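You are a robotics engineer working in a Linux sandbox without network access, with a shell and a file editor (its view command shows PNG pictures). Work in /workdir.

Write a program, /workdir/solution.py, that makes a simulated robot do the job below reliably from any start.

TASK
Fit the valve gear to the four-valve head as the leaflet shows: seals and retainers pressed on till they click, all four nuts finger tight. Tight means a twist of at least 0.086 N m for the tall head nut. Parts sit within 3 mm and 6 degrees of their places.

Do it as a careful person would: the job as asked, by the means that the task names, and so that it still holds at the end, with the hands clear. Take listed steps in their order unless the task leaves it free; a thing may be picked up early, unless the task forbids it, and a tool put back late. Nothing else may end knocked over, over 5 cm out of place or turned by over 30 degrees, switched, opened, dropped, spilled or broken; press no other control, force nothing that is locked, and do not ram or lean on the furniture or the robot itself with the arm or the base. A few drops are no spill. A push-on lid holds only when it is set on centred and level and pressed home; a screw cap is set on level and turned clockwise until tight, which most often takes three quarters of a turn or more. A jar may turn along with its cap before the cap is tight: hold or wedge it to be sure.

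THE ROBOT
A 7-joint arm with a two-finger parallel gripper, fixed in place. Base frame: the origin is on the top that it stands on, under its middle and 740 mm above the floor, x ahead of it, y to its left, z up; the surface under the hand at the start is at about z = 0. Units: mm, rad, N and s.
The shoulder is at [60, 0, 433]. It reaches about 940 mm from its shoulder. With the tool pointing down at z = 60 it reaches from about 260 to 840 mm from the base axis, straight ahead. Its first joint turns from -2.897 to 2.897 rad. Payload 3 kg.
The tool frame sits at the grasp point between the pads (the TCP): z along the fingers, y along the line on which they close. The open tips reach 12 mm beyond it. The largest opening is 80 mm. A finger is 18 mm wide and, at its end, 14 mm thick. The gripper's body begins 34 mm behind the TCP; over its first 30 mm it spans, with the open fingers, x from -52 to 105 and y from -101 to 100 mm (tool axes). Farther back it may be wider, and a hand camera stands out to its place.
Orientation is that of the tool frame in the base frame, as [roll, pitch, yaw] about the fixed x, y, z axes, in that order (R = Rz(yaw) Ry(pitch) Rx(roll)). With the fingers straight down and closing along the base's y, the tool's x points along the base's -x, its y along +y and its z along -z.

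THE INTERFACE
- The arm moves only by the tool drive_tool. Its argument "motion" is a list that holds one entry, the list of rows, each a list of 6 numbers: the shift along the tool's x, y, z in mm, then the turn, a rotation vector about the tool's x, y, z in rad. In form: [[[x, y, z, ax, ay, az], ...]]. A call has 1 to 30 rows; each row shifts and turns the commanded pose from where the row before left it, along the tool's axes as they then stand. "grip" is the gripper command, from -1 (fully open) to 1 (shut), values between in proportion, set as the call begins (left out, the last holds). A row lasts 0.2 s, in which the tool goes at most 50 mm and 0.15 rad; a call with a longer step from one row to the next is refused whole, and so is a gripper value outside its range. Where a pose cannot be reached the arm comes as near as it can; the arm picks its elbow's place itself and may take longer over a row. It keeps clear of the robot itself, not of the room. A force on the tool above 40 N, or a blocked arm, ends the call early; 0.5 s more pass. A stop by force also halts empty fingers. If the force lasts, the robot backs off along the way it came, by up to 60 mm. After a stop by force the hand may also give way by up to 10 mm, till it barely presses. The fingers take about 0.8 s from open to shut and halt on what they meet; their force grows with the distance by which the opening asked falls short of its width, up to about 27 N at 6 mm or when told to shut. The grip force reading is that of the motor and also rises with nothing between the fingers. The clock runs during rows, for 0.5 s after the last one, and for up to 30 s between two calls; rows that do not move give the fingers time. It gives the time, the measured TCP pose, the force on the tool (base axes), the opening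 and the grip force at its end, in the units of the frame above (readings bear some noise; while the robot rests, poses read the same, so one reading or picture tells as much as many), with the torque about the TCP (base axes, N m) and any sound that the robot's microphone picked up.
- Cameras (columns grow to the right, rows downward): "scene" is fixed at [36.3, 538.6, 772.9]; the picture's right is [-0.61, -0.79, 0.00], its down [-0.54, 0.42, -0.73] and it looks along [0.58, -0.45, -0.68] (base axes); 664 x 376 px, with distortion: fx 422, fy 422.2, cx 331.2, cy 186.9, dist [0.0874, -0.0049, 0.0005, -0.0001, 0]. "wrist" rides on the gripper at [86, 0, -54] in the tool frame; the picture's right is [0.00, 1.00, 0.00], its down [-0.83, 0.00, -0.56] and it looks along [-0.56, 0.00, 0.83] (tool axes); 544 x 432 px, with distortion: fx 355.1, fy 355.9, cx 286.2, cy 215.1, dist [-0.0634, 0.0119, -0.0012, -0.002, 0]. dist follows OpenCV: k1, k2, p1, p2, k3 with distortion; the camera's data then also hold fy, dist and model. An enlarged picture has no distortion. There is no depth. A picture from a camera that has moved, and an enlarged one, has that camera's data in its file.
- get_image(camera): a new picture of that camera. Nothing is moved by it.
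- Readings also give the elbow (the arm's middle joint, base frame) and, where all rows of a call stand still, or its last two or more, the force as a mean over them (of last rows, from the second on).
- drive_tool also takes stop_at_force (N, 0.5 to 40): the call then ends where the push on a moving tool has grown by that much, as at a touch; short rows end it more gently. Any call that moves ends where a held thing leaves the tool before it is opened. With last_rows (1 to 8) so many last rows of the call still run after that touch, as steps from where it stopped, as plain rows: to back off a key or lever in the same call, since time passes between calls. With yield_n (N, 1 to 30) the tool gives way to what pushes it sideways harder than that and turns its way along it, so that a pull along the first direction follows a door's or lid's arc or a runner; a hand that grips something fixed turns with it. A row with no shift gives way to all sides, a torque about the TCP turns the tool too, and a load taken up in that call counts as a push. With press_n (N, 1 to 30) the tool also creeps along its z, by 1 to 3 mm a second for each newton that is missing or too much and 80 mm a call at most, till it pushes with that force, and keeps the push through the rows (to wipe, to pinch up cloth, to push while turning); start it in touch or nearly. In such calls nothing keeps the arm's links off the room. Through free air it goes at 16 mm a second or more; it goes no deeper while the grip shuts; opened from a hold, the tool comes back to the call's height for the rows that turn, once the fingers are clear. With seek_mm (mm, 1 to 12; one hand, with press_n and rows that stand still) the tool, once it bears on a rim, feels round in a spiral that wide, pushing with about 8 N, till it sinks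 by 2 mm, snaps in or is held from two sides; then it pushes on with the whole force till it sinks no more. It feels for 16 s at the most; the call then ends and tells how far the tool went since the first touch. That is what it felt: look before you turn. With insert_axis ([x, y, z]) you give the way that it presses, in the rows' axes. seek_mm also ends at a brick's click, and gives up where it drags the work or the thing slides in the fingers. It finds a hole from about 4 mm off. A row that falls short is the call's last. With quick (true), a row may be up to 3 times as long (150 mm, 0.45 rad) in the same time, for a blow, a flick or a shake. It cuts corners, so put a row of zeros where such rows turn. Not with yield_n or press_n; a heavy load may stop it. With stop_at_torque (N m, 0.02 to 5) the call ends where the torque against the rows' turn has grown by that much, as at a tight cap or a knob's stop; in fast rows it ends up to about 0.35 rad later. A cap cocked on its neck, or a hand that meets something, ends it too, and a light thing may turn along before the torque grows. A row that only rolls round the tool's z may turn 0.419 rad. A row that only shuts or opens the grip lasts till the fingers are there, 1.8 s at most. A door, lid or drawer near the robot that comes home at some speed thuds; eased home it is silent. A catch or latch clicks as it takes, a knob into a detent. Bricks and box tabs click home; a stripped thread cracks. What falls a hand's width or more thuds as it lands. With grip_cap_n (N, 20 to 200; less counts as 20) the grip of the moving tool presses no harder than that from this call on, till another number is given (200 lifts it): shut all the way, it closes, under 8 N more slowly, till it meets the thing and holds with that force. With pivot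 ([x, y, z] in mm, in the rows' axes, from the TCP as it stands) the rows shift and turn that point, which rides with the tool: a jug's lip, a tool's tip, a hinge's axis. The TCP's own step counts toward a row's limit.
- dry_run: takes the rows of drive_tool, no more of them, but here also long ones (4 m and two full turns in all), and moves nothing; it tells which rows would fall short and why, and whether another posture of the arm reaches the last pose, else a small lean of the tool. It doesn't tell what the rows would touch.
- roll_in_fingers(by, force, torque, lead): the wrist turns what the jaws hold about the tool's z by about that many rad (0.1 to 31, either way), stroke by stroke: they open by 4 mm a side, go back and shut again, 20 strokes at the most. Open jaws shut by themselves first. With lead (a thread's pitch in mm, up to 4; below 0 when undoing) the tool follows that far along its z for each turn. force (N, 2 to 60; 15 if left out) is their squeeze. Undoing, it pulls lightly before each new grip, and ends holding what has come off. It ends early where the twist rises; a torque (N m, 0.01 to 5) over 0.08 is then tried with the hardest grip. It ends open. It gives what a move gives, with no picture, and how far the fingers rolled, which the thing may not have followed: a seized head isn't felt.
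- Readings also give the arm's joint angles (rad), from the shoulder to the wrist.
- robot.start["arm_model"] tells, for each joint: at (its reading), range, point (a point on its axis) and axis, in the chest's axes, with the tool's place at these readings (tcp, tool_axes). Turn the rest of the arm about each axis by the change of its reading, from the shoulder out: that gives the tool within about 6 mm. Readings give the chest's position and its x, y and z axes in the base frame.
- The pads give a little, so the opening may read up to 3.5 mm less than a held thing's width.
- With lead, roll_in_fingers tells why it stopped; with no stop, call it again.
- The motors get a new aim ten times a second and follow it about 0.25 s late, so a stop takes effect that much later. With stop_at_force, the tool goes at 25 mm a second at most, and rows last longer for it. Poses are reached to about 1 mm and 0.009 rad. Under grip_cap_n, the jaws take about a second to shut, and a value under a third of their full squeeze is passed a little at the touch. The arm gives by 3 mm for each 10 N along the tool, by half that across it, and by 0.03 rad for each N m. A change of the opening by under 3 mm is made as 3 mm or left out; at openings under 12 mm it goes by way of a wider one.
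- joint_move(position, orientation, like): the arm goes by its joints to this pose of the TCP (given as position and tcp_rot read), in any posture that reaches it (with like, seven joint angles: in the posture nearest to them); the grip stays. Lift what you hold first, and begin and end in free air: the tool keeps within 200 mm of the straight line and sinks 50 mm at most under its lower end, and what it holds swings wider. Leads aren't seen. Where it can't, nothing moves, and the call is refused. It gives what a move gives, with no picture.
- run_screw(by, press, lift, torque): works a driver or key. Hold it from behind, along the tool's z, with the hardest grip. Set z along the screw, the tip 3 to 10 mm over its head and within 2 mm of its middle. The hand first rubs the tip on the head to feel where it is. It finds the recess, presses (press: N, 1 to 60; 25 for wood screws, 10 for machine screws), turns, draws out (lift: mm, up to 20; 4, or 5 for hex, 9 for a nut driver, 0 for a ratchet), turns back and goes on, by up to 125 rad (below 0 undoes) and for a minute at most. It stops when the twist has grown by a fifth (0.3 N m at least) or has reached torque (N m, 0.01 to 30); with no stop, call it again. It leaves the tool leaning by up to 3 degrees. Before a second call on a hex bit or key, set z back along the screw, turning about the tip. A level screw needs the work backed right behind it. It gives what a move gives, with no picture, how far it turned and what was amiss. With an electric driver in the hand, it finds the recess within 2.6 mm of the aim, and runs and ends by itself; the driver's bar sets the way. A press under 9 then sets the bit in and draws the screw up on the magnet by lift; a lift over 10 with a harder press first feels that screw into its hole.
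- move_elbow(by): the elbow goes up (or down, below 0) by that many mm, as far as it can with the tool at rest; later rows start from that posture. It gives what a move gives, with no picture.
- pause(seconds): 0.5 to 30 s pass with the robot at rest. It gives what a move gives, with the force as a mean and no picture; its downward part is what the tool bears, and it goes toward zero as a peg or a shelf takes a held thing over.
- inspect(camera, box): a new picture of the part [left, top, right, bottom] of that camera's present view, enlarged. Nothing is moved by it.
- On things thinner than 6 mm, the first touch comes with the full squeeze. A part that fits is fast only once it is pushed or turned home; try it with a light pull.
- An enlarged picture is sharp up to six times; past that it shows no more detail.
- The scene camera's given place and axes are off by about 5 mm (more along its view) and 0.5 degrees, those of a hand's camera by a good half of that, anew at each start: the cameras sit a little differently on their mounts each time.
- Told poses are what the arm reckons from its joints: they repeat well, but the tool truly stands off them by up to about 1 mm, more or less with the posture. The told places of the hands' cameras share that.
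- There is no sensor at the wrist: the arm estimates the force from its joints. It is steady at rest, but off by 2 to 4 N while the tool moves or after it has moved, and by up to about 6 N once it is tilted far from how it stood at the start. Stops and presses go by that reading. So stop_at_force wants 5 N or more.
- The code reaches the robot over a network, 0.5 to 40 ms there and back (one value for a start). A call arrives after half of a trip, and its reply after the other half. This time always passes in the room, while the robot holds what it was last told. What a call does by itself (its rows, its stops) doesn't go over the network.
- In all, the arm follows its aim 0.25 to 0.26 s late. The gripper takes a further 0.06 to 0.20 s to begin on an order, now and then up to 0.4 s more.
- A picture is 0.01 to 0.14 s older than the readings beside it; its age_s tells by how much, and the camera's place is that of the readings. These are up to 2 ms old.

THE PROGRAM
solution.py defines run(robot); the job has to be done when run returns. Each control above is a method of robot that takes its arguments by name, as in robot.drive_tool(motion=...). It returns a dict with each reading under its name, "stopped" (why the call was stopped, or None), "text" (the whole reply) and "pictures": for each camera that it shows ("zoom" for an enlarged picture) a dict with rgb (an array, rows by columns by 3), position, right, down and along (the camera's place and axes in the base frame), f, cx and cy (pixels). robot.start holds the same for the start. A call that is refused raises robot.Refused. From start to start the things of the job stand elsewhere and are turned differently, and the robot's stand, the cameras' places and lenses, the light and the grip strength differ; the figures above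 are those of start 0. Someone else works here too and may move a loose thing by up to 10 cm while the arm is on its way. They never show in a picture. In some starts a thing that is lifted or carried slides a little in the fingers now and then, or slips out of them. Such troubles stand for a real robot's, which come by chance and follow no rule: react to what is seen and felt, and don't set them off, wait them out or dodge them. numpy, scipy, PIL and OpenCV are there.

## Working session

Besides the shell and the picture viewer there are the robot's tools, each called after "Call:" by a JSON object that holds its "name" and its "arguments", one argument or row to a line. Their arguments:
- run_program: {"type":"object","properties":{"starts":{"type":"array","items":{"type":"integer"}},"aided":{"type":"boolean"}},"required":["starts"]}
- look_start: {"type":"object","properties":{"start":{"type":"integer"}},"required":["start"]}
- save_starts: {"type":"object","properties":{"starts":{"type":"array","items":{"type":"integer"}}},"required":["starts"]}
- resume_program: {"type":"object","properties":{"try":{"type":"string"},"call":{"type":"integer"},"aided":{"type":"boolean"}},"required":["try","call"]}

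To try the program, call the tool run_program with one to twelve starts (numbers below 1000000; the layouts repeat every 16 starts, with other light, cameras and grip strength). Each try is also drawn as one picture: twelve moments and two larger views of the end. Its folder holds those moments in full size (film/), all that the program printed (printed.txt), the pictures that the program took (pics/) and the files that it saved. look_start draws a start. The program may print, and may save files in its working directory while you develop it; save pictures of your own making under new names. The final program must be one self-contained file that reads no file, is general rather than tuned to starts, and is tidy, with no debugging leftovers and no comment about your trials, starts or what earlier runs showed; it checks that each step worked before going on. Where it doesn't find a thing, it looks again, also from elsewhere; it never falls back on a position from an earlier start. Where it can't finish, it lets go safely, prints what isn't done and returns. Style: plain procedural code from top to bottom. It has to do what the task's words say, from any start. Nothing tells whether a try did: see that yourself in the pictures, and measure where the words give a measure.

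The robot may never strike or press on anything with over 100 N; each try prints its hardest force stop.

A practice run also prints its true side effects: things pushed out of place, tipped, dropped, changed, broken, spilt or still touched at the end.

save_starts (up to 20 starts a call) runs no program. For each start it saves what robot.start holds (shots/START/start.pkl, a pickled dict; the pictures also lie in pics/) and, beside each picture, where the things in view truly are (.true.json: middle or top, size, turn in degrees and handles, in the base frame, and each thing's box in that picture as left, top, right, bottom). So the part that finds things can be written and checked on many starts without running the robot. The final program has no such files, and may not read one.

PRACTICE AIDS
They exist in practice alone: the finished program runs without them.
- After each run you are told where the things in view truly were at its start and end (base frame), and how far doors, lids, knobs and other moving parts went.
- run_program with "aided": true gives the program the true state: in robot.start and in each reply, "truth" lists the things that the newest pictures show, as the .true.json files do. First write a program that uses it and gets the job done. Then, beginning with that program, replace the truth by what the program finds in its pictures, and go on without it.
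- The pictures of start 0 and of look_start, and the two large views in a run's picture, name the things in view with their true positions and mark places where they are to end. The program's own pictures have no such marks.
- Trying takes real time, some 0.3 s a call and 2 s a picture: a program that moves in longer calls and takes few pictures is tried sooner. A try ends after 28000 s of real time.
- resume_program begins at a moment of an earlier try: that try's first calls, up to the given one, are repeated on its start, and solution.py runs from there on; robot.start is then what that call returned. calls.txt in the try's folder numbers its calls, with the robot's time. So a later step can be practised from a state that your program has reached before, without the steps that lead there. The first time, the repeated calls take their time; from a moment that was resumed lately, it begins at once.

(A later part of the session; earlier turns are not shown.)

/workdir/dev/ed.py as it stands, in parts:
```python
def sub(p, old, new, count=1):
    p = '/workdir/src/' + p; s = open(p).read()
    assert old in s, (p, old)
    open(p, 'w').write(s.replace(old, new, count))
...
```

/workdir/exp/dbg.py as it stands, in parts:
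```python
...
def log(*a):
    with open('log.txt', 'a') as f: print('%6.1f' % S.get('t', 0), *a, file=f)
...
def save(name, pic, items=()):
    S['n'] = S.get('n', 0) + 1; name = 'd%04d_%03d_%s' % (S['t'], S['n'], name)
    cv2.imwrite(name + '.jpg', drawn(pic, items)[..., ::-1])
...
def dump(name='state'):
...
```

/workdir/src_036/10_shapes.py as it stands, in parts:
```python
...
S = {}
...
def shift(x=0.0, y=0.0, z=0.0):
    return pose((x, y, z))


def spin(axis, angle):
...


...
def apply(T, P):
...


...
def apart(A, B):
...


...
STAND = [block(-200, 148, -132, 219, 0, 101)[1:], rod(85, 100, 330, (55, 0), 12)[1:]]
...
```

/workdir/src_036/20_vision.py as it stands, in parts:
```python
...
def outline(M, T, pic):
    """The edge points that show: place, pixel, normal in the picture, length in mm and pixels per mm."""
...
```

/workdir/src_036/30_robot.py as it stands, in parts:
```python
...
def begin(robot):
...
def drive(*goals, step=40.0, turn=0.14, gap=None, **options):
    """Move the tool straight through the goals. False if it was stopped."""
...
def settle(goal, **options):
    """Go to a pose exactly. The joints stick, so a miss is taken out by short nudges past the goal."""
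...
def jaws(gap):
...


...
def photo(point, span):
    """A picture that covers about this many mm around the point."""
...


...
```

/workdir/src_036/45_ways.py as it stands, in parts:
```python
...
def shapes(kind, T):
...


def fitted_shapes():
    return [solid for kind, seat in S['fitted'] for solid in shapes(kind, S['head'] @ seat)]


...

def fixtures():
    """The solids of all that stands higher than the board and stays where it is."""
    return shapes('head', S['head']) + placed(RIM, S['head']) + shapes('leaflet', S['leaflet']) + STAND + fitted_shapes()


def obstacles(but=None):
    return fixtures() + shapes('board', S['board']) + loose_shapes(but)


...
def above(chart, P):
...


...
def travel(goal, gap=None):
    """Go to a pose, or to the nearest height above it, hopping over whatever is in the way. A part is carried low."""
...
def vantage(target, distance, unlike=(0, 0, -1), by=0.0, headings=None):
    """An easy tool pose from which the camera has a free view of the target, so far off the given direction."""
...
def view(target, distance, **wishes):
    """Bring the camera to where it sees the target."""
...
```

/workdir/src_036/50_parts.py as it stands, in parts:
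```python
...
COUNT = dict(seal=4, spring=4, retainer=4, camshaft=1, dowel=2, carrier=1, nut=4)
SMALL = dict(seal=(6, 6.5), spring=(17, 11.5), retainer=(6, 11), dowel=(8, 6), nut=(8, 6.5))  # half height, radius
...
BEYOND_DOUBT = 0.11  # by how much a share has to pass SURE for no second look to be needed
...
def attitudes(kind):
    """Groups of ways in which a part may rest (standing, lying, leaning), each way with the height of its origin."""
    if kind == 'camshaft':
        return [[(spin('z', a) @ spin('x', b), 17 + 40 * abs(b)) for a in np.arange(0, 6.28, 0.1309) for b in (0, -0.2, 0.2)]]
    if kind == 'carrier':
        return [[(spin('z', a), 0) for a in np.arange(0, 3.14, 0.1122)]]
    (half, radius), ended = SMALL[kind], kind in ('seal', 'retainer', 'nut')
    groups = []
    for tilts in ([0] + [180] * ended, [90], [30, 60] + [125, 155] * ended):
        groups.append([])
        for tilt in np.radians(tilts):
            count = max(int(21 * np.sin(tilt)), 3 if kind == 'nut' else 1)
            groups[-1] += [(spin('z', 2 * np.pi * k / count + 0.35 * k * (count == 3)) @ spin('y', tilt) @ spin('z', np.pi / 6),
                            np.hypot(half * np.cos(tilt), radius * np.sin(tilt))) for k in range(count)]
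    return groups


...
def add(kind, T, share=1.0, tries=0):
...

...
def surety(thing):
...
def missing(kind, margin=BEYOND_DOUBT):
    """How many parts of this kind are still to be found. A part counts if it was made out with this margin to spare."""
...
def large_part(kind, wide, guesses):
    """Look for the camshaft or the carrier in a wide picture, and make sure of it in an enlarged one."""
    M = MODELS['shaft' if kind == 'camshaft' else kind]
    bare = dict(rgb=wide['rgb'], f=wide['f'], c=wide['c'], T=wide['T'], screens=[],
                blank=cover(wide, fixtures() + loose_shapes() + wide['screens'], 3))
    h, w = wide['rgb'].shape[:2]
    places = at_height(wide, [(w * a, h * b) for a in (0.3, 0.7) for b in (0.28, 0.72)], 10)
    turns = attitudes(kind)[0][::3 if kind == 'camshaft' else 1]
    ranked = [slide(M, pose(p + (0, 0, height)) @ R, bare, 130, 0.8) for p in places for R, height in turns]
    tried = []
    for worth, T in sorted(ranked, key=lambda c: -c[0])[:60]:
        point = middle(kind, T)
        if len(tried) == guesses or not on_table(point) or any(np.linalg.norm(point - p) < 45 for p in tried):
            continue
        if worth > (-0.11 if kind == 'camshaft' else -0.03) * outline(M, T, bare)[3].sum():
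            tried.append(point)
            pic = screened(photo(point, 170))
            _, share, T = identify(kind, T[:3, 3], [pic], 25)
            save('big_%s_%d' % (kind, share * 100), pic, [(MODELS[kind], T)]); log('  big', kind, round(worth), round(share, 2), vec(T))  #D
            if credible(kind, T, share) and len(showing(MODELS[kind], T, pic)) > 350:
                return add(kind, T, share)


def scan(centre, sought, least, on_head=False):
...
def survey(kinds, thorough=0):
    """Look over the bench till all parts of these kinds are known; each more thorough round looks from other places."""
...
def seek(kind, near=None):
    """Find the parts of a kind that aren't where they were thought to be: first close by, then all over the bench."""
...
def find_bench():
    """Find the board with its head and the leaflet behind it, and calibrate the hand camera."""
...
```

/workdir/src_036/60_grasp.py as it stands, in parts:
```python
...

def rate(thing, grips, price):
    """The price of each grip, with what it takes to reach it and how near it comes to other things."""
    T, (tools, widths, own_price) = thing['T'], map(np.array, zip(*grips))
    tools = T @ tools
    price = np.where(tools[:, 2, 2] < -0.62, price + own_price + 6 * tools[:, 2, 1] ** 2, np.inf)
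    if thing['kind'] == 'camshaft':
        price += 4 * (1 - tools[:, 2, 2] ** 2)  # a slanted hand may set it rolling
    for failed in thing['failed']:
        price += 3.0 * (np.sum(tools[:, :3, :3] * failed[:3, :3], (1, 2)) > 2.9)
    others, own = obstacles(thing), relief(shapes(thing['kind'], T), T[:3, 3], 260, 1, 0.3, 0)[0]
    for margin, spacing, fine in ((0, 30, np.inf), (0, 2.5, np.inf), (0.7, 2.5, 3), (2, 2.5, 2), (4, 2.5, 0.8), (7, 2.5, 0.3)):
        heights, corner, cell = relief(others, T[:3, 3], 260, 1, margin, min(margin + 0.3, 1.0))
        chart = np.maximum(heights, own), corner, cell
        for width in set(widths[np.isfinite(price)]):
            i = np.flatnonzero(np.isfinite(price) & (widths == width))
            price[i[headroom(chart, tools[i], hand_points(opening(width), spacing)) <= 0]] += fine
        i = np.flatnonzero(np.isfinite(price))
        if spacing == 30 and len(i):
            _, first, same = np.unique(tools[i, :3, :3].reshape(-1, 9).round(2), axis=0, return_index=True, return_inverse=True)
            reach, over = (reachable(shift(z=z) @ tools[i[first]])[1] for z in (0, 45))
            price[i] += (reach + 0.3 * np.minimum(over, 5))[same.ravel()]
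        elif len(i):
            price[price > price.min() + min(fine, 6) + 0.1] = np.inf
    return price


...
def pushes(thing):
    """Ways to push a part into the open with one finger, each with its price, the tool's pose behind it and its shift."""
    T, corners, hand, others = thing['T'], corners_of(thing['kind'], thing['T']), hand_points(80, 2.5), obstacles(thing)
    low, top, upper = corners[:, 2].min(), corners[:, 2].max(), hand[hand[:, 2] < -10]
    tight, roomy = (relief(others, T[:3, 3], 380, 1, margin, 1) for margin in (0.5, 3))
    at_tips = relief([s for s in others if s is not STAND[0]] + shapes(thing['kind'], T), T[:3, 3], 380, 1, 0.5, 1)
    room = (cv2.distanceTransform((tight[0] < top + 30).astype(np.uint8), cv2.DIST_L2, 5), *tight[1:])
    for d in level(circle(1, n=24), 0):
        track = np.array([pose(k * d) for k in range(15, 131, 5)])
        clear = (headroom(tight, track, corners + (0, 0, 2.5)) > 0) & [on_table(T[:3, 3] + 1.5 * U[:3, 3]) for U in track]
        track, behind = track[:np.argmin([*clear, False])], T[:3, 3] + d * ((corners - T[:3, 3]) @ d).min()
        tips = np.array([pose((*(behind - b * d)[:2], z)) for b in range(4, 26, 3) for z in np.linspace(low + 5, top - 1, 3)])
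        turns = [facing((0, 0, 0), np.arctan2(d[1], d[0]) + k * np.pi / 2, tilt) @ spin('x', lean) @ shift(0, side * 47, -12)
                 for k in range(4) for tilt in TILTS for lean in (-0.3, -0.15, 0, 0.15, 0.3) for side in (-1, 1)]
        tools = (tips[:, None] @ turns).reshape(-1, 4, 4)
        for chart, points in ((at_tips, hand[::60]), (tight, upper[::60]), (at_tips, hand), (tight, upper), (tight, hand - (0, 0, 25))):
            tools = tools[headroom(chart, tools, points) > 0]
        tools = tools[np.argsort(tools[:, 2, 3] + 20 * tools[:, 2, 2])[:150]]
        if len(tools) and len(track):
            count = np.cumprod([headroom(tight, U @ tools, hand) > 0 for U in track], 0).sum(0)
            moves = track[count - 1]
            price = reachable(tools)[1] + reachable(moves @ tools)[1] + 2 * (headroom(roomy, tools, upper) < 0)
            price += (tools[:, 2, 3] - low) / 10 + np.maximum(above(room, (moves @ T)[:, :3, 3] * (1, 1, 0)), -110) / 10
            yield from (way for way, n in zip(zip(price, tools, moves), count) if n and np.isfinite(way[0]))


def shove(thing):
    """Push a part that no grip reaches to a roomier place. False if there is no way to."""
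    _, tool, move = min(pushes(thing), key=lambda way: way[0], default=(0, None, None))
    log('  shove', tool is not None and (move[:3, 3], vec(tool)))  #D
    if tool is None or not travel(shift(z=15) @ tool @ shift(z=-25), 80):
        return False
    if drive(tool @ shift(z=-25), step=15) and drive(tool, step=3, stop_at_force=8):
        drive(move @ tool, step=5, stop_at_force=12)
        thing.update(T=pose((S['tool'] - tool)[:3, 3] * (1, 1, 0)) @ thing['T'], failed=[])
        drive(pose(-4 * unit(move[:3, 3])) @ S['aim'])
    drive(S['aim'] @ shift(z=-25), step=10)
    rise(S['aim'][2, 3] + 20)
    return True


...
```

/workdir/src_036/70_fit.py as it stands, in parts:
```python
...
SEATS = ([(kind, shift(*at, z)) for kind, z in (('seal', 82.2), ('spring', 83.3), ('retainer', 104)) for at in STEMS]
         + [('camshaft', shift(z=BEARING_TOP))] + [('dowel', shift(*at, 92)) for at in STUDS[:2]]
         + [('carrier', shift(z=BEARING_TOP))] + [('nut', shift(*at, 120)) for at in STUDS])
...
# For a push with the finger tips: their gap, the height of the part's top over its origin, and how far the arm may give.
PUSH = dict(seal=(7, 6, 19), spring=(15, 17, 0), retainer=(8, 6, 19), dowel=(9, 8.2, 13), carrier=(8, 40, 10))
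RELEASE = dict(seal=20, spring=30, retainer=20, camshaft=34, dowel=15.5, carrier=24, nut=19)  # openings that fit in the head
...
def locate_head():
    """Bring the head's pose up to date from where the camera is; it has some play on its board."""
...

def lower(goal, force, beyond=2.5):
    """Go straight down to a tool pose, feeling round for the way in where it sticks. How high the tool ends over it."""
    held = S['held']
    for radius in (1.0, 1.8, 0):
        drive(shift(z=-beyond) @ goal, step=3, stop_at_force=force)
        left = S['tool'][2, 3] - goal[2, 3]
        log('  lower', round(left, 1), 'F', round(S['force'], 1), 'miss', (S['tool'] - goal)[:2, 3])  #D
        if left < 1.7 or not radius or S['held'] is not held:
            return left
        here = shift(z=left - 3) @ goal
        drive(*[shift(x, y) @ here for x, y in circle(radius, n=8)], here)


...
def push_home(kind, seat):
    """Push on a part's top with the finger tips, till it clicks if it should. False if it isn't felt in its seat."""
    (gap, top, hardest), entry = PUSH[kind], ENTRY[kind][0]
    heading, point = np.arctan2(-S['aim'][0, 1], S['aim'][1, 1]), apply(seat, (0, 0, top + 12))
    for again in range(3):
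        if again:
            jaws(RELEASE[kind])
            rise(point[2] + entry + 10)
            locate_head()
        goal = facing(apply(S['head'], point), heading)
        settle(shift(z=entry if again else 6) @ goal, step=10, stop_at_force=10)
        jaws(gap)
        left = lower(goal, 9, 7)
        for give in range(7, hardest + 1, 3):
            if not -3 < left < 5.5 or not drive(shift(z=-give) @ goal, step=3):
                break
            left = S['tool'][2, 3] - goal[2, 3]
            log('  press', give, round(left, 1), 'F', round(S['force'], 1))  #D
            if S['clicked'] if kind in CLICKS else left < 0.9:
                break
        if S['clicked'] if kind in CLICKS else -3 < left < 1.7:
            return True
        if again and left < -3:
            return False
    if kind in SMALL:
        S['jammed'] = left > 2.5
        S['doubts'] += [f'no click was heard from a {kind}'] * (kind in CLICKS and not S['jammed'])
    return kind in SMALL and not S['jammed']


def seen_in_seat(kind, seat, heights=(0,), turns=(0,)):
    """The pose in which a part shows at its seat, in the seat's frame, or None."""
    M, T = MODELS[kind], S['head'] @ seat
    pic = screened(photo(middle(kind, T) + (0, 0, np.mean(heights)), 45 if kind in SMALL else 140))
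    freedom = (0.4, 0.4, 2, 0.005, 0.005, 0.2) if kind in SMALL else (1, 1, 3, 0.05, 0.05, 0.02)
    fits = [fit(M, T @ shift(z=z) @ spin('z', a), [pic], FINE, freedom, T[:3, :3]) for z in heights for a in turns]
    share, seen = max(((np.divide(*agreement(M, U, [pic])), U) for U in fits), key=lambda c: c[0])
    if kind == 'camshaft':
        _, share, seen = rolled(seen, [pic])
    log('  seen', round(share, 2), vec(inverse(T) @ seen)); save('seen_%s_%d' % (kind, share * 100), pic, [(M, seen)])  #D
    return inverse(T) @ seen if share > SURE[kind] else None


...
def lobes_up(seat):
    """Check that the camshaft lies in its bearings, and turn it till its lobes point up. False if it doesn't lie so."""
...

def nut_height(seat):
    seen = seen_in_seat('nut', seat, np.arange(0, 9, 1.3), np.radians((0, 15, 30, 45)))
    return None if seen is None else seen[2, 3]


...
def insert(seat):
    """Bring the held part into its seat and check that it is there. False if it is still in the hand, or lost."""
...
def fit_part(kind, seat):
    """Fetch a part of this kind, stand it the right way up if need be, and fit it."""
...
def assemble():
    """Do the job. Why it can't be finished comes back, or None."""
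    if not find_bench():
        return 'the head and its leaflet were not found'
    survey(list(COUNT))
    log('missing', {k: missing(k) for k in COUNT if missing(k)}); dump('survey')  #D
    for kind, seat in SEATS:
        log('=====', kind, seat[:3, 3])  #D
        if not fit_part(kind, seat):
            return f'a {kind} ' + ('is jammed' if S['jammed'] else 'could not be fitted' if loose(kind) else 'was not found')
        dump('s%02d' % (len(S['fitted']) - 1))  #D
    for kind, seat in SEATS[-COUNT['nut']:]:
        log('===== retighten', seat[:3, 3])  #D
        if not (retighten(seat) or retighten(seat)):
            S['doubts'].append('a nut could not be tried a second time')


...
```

View /tmp/m.png

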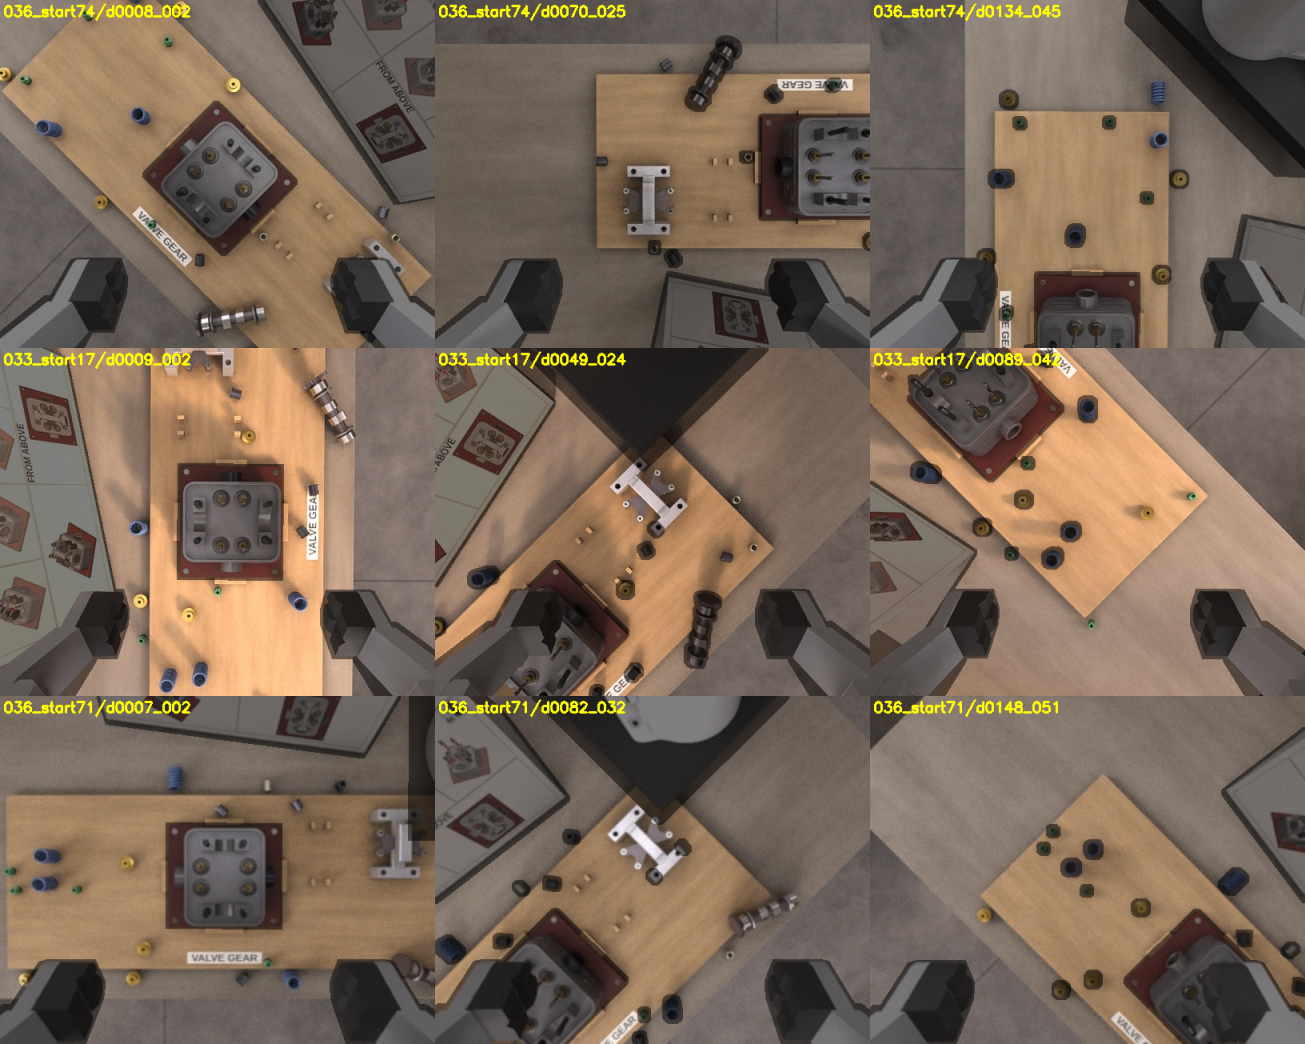

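```bash
cd /workdir && cat > /tmp/e.py <<'EOF'
import sys; sys.path.insert(0, 'dev')
from ed import *
sub('50_parts.py', "if worth > (-0.11 if kind == 'camshaft' else -0.03) * outline(M, T, bare)[3].sum():", "if worth > -0.11 * outline(M, T, bare)[3].sum():")
sub('50_parts.py', """> 350:
                return add(kind, T, share)
""", """> 350:
                S['things'] = [other for other in S['things'] if surety(other) > BEYOND_DOUBT or apart(other['T'], T) > 60]
                add(kind, T, share)
                return
""")
sub('45_ways.py', """def fitted_shapes():
    return [solid for kind, seat in S['fitted'] for solid in shapes(kind, S['head'] @ seat)]""",
"""def fitted_shapes(but=None):
    return [solid for kind, seat in S['fitted'] if seat is not but for solid in shapes(kind, S['head'] @ seat)]""")
sub('45_ways.py', "def fixtures():", "def fixtures(but=None):")
sub('45_ways.py', "+ STAND + fitted_shapes()", "+ STAND + fitted_shapes(but)")
sub('45_ways.py', """def obstacles(but=None):
    return fixtures() +""", """def obstacles(but=None):
    \"\"\"All known solids, but for one loose thing or the part in one seat.\"\"\"
    return fixtures(but) +""")
sub('60_grasp.py', """def rate(thing, grips, price):""", """def tried(thing, tools):
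    \"\"\"A price for each tool pose that is turned like one that has failed on this part.\"\"\"
    return sum(3.0 * (np.sum(tools[:, :3, :3] * failed[:3, :3], (1, 2)) > 2.9) for failed in thing['failed'])


def rate(thing, grips, price):""")
sub('60_grasp.py', """    for failed in thing['failed']:
        price += 3.0 * (np.sum(tools[:, :3, :3] * failed[:3, :3], (1, 2)) > 2.9)
""", "")
sub('60_grasp.py', "price + own_price + 6 * tools[:, 2, 1] ** 2, np.inf)", "price + own_price + 6 * tools[:, 2, 1] ** 2 + tried(thing, tools), np.inf)")
sub('60_grasp.py', "            price += (tools[:, 2, 3] - low) / 10 + np.maximum(above(room, (moves @ T)[:, :3, 3] * (1, 1, 0)), -110) / 10\n",
 "            price += (tools[:, 2, 3] - low + np.maximum(above(room, (moves @ T)[:, :3, 3] * (1, 1, 0)), -110)) / 10\n            price += tried(thing, tools)\n")
sub('60_grasp.py', """    if tool is None or not travel(shift(z=15) @ tool @ shift(z=-25), 80):
        return False
    if drive(tool @ shift(z=-25), step=15) and drive(tool, step=3, stop_at_force=8):
""", """    if tool is None:
        return False
    thing['failed'].append(tool)
    if not travel(shift(z=15) @ tool @ shift(z=-25), 80):
        return False
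    if drive(tool @ shift(z=-25), tool, step=3, stop_at_force=8):
""")
sub('70_fit.py', "def lower(goal, force, beyond=2.5):", "def lower(goal, force, beyond=2.5, near=1.7):")
sub('70_fit.py', "if left < 1.7 or not radius", "if left < near or not radius")
sub('70_fit.py', "dowel=(9, 8.2, 13)", "dowel=(15.5, 8.2, 13)")
sub('70_fit.py', """        settle(shift(z=entry if again else 6) @ goal, step=10, stop_at_force=10)
        jaws(gap)
        left = lower(goal, 9, 7)
""", """        if kind == 'dowel':  # the hand leans outwards, as its inner finger would brush the camshaft and turn it
            side = np.sign(goal[:2, 1] @ (goal - S['head'])[:2, 3])
            goal = goal @ shift(0, side * 3.9, 12) @ spin('x', side * 0.15) @ shift(0, -side * gap / 2, -12)
        settle(shift(z=entry if again else 6) @ goal, step=10, stop_at_force=10)
        jaws(gap)
        left = lower(goal, 9, 7, 3.8 if kind == 'dowel' else 1.7)
""")
sub('70_fit.py', "45 if kind in SMALL else 140))\n", "45 if kind in SMALL else 140), seat)\n")
sub('70_fit.py', """def nut_height(seat):""", """def check_camshaft():
    \"\"\"Look at the lobes once more before the carrier covers them, and set them right if they have turned.\"\"\"
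    seat = dict(SEATS)['camshaft']
    for by in (0.3, 0, 0.6):
        if view((S['head'] @ seat)[:3, 3], 190, by=by) and locate_head() and lobes_up(seat):
            return
    S['doubts'].append("the camshaft's lobes may not point up")


def nut_height(seat):""")
sub('70_fit.py', """    survey(list(COUNT))
""", """    survey(list(COUNT))
    for kind in ('carrier', 'camshaft'):
        seek(kind)
""")
sub('70_fit.py', """        if not fit_part(kind, seat):
            return f'a""", """        if kind == 'carrier':
            check_camshaft()
        if not fit_part(kind, seat):
            return f'a""")
EOF
python3 /tmp/e.py
cat > exp/roll.py <<'EOF'

def gear_pic(tag):
    target = apply(S['head'], (0, -59, 95))
    if 'gear_view' not in S:
        S['gear_view'] = vantage(target, 170, unlike=S['head'][:3, :3] @ (0, 1, -0.6), by=0)
    if S['gear_view'] is not None and travel(S['gear_view'], 80):
        settle(S['gear_view'])
        save('gear_' + tag, photo(target, 55))

_push_home = push_home
def push_home(kind, seat):
    if kind == 'dowel':
        log('before'); seen_in_seat(kind, seat, (0, 1.5, 3))
    return _push_home(kind, seat)

def run(robot):
    begin(robot)
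    find_bench()
    survey(list(COUNT))
    for kind in ('carrier', 'camshaft'):
        seek(kind)
    dump('survey'); log('missing', {k: missing(k) for k in COUNT if missing(k)})
    for i, (kind, seat) in enumerate(SEATS):
        if i not in (4, 7, 8, 11, 12, 13, 14, 15):
            continue
        log('=====', kind, seat[:3, 3])
        if kind == 'carrier':
            check_camshaft()
        if not fit_part(kind, seat):
            print('failed', kind); break
        if kind == 'dowel':
            log('after'); seen_in_seat(kind, seat, (0, 1.5, 3))
        if i >= 12:
            gear_pic(str(i))
    print(S['doubts'], S['t'])
EOF
./mk.sh roll
```

```text
1939 solution.py
```

Call:
{"name": "run_program", "arguments": {
  "starts": [67,68,70,71,74,76]
}}

```text
start 67: the program ran to its end; ended at 584 s after 344 calls; force stops 0; side effects: none; picture: runs/038_start67/film.png
truly, at the start (base frame, mm): valve spring middle [598.0, 362.0, 29.0], turned -84.0 degrees; valve spring middle [557.0, 384.0, 29.0], turned 94.0 degrees; valve spring middle [687.0, 113.0, 17.0], turned 77.0 degrees; valve spring middle [477.0, 137.0, 29.0], turned 4.0 degrees; camshaft middle [290.0, 230.0, 35.0], turned 180.0 degrees; hollow dowel middle [354.0, 370.0, 20.0], turned 155.0 degrees; hollow dowel middle [170.0, 114.0, 8.0], turned 171.0 degrees; rocker carrier middle [175.0, 210.0, 32.0], turned 180.0 degrees; stem seal middle [604.0, 117.0, 6.0], turned 43.0 degrees; spring retainer middle [767.0, 327.0, 18.0], turned 139.0 degrees; stem seal middle [418.0, 385.0, 18.0], turned 105.0 degrees; spring retainer middle [421.0, 142.0, 18.0], turned 76.0 degrees; stem seal middle [736.0, 408.0, 18.0], turned 126.0 degrees; spring retainer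 middle [761.0, 168.0, 18.0], turned -10.0 degrees; stem seal middle [565.0, 323.0, 18.0], turned 166.0 degrees; spring retainer middle [564.0, 152.0, 18.0], turned 12.0 degrees
truly, at the end (base frame, mm): valve spring middle [598.0, 362.0, 29.0], turned -84.0 degrees; valve spring middle [473.0, 276.0, 84.0], turned -165.0 degrees; valve spring middle [687.0, 113.0, 17.0], turned 77.0 degrees; valve spring middle [407.0, 245.0, 84.0], turned 126.0 degrees; camshaft middle [440.0, 264.0, 90.0], turned -180.0 degrees; rocker carrier middle [440.0, 260.0, 110.0], turned -180.0 degrees; stem seal middle [604.0, 117.0, 6.0], turned 43.0 degrees; spring retainer middle [767.0, 327.0, 18.0], turned 139.0 degrees; stem seal middle [418.0, 385.0, 18.0], turned 105.0 degrees; spring retainer middle [407.0, 245.0, 104.0], turned 66.0 degrees; stem seal middle [736.0, 408.0, 18.0], turned 126.0 degrees; spring retainer middle [761.0, 168.0, 18.0], turned -10.0 degrees; stem seal middle [565.0, 323.0, 18.0], turned 166.0 degrees; spring retainer middle [473.0, 275.0, 104.0], turned 177.0 degrees; tall head nut middle [481.0, 407.0, 19.0], turned 128.0 degrees; tall head nut middle [226.0, 385.0, 19.0], turned -170.0 degrees
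[] 583.5

start 68: the program ran to its end; ended at 866 s after 338 calls; force stops 0; side effects: none; picture: runs/038_start68/film.png
truly, at the start (base frame, mm): valve spring middle [274.0, -571.0, 29.0], turned 0.0 degrees; valve spring middle [133.0, -749.0, 29.0], turned -51.0 degrees; valve spring middle [395.0, -412.0, 29.0], turned -37.0 degrees; valve spring middle [402.0, -642.0, 29.0], turned -114.0 degrees; camshaft middle [79.0, -293.0, 16.0], turned 2.0 degrees; hollow dowel middle [139.0, -407.0, 20.0], turned -107.0 degrees; hollow dowel middle [348.0, -108.0, 20.0], turned -152.0 degrees; rocker carrier middle [210.0, -175.0, 32.0], turned 90.0 degrees; stem seal middle [222.0, -734.0, 18.0], turned 89.0 degrees; spring retainer middle [433.0, -572.0, 6.0], turned -81.0 degrees; stem seal middle [110.0, -586.0, 6.0], turned -81.0 degrees; spring retainer middle [388.0, -522.0, 18.0], turned -165.0 degrees; stem seal middle [402.0, -748.0, 18.0], turned -136.0 degrees; spring retainer middle [168.0, -668.0, 18.0], turned -19.0 degrees; stem seal middle [365.0, -656.0, 18.0], turned -86.0 degrees; spring retainer middle [150.0, -559.0, 18.0], turned -75.0 degrees
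truly, at the end (base frame, mm): valve spring middle [245.0, -407.0, 84.0], turned -111.0 degrees; valve spring middle [133.0, -749.0, 29.0], turned -51.0 degrees; valve spring middle [275.0, -474.0, 84.0], turned -102.0 degrees; valve spring middle [402.0, -642.0, 29.0], turned -114.0 degrees; camshaft middle [255.0, -440.0, 100.0], turned -90.0 degrees; hollow dowel middle [348.0, -108.0, 20.0], turned -152.0 degrees; rocker carrier middle [210.0, -175.0, 32.0], turned 90.0 degrees; stem seal middle [222.0, -734.0, 18.0], turned 89.0 degrees; spring retainer middle [433.0, -572.0, 6.0], turned -81.0 degrees; spring retainer middle [275.0, -473.0, 104.0], turned 76.0 degrees; stem seal middle [402.0, -748.0, 18.0], turned -136.0 degrees; spring retainer middle [168.0, -668.0, 18.0], turned -19.0 degrees; stem seal middle [365.0, -656.0, 18.0], turned -86.0 degrees; tall head nut middle [422.0, -294.0, 8.0], turned -86.0 degrees; tall head nut middle [402.0, -135.0, 19.0], turned 172.0 degrees; tall head nut middle [224.0, -281.0, 19.0], turned 129.0 degrees
failed camshaft
[] 865.5

start 70: the program ran to its end; ended at 1518 s after 713 calls; force stops 1, the hardest at 40 N; side effects: vg carrier on the floor; picture: runs/038_start70/film.png
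truly, at the start (base frame, mm): valve spring middle [560.0, 4.0, 29.0], turned 57.0 degrees; valve spring middle [523.0, -279.0, 29.0], turned 17.0 degrees; valve spring middle [660.0, -447.0, 29.0], turned -63.0 degrees; valve spring middle [725.0, -239.0, 29.0], turned -58.0 degrees; camshaft middle [269.0, 167.0, 22.0], turned 40.0 degrees; hollow dowel middle [468.0, 47.0, 20.0], turned 82.0 degrees; hollow dowel middle [368.0, 236.0, 8.0], turned -93.0 degrees; rocker carrier middle [245.0, -39.0, 27.0], turned -37.0 degrees; stem seal middle [639.0, -295.0, 18.0], turned 31.0 degrees; spring retainer middle [545.0, 51.0, 8.0], turned -50.0 degrees; stem seal middle [510.0, -319.0, 18.0], turned -3.0 degrees; spring retainer middle [558.0, -364.0, 18.0], turned 113.0 degrees; stem seal middle [618.0, -10.0, 6.0], turned 6.0 degrees; spring retainer middle [641.0, -198.0, 18.0], turned 174.0 degrees; stem seal middle [476.0, -258.0, 18.0], turned -180.0 degrees; spring retainer middle [607.0, -396.0, 18.0], turned 79.0 degrees
truly, at the end (base frame, mm): 
failed carrier
[] 1517.5

start 71: the program ran to its end; ended at 810 s after 445 calls; force stops 0; side effects: none; picture: runs/038_start71/film.png
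truly, at the start (base frame, mm): valve spring middle [374.0, -333.0, 17.0], turned -71.0 degrees; valve spring middle [222.0, -717.0, 29.0], turned -83.0 degrees; valve spring middle [54.0, -518.0, 11.0], turned 91.0 degrees; valve spring middle [179.0, -713.0, 29.0], turned -54.0 degrees; camshaft middle [367.0, -121.0, 22.0], turned -24.0 degrees; hollow dowel middle [64.0, -370.0, 6.0], turned -90.0 degrees; hollow dowel middle [379.0, -206.0, 8.0], turned 99.0 degrees; rocker carrier middle [160.0, -175.0, 32.0], turned 90.0 degrees; stem seal middle [203.0, -780.0, 18.0], turned -13.0 degrees; spring retainer middle [325.0, -567.0, 18.0], turned 126.0 degrees; stem seal middle [232.0, -675.0, 18.0], turned 140.0 degrees; spring retainer middle [379.0, -764.0, 6.0], turned -154.0 degrees; stem seal middle [349.0, -371.0, 18.0], turned -89.0 degrees; spring retainer middle [190.0, -595.0, 18.0], turned 116.0 degrees; stem seal middle [233.0, -771.0, 18.0], turned 10.0 degrees; spring retainer middle [377.0, -589.0, 6.0], turned 132.0 degrees
truly, at the end (base frame, mm): valve spring middle [225.0, -474.0, 84.0], turned 171.0 degrees; valve spring middle [222.0, -717.0, 29.0], turned -83.0 degrees; valve spring middle [195.0, -407.0, 84.0], turned -102.0 degrees; valve spring middle [179.0, -713.0, 29.0], turned -54.0 degrees; camshaft middle [215.0, -440.0, 90.0], turned 90.0 degrees; rocker carrier middle [210.0, -440.0, 110.0], turned 90.0 degrees; stem seal middle [203.0, -780.0, 18.0], turned -13.0 degrees; spring retainer middle [195.0, -407.0, 104.0], turned 65.0 degrees; stem seal middle [232.0, -675.0, 18.0], turned 140.0 degrees; spring retainer middle [379.0, -764.0, 6.0], turned -154.0 degrees; stem seal middle [349.0, -371.0, 18.0], turned -89.0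 degrees; spring retainer middle [190.0, -595.0, 18.0], turned 116.0 degrees; stem seal middle [233.0, -771.0, 18.0], turned 10.0 degrees; spring retainer middle [225.0, -473.0, 104.0], turned 131.0 degrees; tall head nut middle [107.0, -444.0, 19.0], turned 138.0 degrees; tall head nut middle [98.0, -325.0, 19.0], turned 122.0 degrees
[] 809.9

start 74: the program ran to its end; ended at 739 s after 443 calls; force stops 0; side effects: none; picture: runs/038_start74/film.png
truly, at the start (base frame, mm): valve spring middle [467.0, -88.0, 29.0], turned -67.0 degrees; valve spring middle [254.0, 40.0, 29.0], turned 4.0 degrees; valve spring middle [196.0, -13.0, 11.0], turned 135.0 degrees; valve spring middle [448.0, 55.0, 29.0], turned 176.0 degrees; camshaft middle [764.0, 194.0, 24.0], turned 147.0 degrees; hollow dowel middle [634.0, 244.0, 20.0], turned -164.0 degrees; hollow dowel middle [636.0, 448.0, 20.0], turned 70.0 degrees; rocker carrier middle [696.0, 400.0, 32.0], turned 45.0 degrees; stem seal middle [617.0, 67.0, 18.0], turned 135.0 degrees; spring retainer middle [268.0, 111.0, 6.0], turned 136.0 degrees; stem seal middle [327.0, 94.0, 18.0], turned -113.0 degrees; spring retainer middle [374.0, -176.0, 6.0], turned -145.0 degrees; stem seal middle [286.0, -34.0, 18.0], turned 153.0 degrees; spring retainer middle [583.0, -18.0, 6.0], turned 96.0 degrees; stem seal middle [388.0, -133.0, 18.0], turned -153.0 degrees; spring retainer middle [397.0, 197.0, 18.0], turned 122.0 degrees
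truly, at the end (base frame, mm): valve spring middle [467.0, -88.0, 29.0], turned -67.0 degrees; valve spring middle [532.0, 143.0, 84.0], turned -127.0 degrees; valve spring middle [558.0, 211.0, 84.0], turned 128.0 degrees; camshaft middle [548.0, 174.0, 90.0], turned 45.0 degrees; rocker carrier middle [545.0, 177.0, 110.0], turned 45.0 degrees; stem seal middle [617.0, 67.0, 18.0], turned 135.0 degrees; spring retainer middle [532.0, 143.0, 104.0], turned 149.0 degrees; stem seal middle [327.0, 94.0, 18.0], turned -113.0 degrees; spring retainer middle [374.0, -176.0, 6.0], turned -145.0 degrees; stem seal middle [286.0, -34.0, 18.0], turned 153.0 degrees; spring retainer middle [583.0, -18.0, 6.0], turned 96.0 degrees; stem seal middle [388.0, -133.0, 18.0], turned -153.0 degrees; spring retainer middle [557.0, 211.0, 104.0], turned 69.0 degrees; tall head nut middle [791.0, 410.0, 19.0], turned -44.0 degrees; tall head nut middle [830.0, 227.0, 7.0], turned -9.0 degrees; tall head nut middle [600.0, 441.0, 7.0], turned 74.0 degrees
[] 739.2

start 76: the program ran to its end; ended at 822 s after 455 calls; force stops 0; side effects: none; picture: runs/038_start76/film.png
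truly, at the start (base frame, mm): valve spring middle [640.0, -392.0, 29.0], turned -12.0 degrees; valve spring middle [662.0, -344.0, 29.0], turned 168.0 degrees; valve spring middle [626.0, -70.0, 11.0], turned -45.0 degrees; valve spring middle [669.0, -470.0, 17.0], turned -89.0 degrees; camshaft middle [239.0, 142.0, 22.0], turned 17.0 degrees; hollow dowel middle [511.0, -62.0, 20.0], turned 133.0 degrees; hollow dowel middle [354.0, 129.0, 20.0], turned -122.0 degrees; rocker carrier middle [237.0, -11.0, 32.0], turned 135.0 degrees; stem seal middle [482.0, 6.0, 18.0], turned -158.0 degrees; spring retainer middle [610.0, -298.0, 18.0], turned 2.0 degrees; stem seal middle [511.0, -384.0, 18.0], turned 158.0 degrees; spring retainer middle [755.0, -296.0, 18.0], turned -59.0 degrees; stem seal middle [599.0, -217.0, 18.0], turned 14.0 degrees; spring retainer middle [783.0, -356.0, 6.0], turned 130.0 degrees; stem seal middle [558.0, -404.0, 18.0], turned 76.0 degrees; spring retainer middle [738.0, -400.0, 6.0], turned -21.0 degrees
truly, at the end (base frame, mm): valve spring middle [640.0, -392.0, 29.0], turned -12.0 degrees; valve spring middle [494.0, -175.0, 84.0], turned 73.0 degrees; valve spring middle [426.0, -150.0, 84.0], turned -21.0 degrees; valve spring middle [669.0, -470.0, 17.0], turned -89.0 degrees; camshaft middle [463.0, -160.0, 90.0], turned 135.0 degrees; rocker carrier middle [460.0, -162.0, 110.0], turned 135.0 degrees; stem seal middle [482.0, 6.0, 18.0], turned -158.0 degrees; spring retainer middle [426.0, -150.0, 104.0], turned -68.0 degrees; stem seal middle [511.0, -384.0, 18.0], turned 158.0 degrees; spring retainer middle [755.0, -296.0, 18.0], turned -59.0 degrees; stem seal middle [599.0, -217.0, 18.0], turned 14.0 degrees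; spring retainer middle [783.0, -356.0, 6.0], turned 130.0 degrees; stem seal middle [558.0, -404.0, 18.0], turned 76.0 degrees; spring retainer middle [494.0, -175.0, 104.0], turned -69.0 degrees; tall head nut middle [553.0, -18.0, 7.0], turned 145.0 degrees; tall head nut middle [329.0, -107.0, 19.0], turned -53.0 degrees
[] 821.7
```

```bash
cd /workdir; wc -l src/*.py; ls runs | tail -20
```

```text
  255 src/10_shapes.py
  164 src/20_vision.py
  183 src/30_robot.py
   67 src/40_scene.py
  140 src/45_ways.py
  314 src/50_parts.py
  381 src/60_grasp.py
  368 src/70_fit.py
 1872 total
036_start66
036_start67
036_start68
036_start69
036_start70
036_start71
036_start72
036_start73
036_start74
036_start75
037_start67
037_start68
037_start70
037_start73
038_start67
038_start68
038_start70
038_start71
038_start74
038_start76
```

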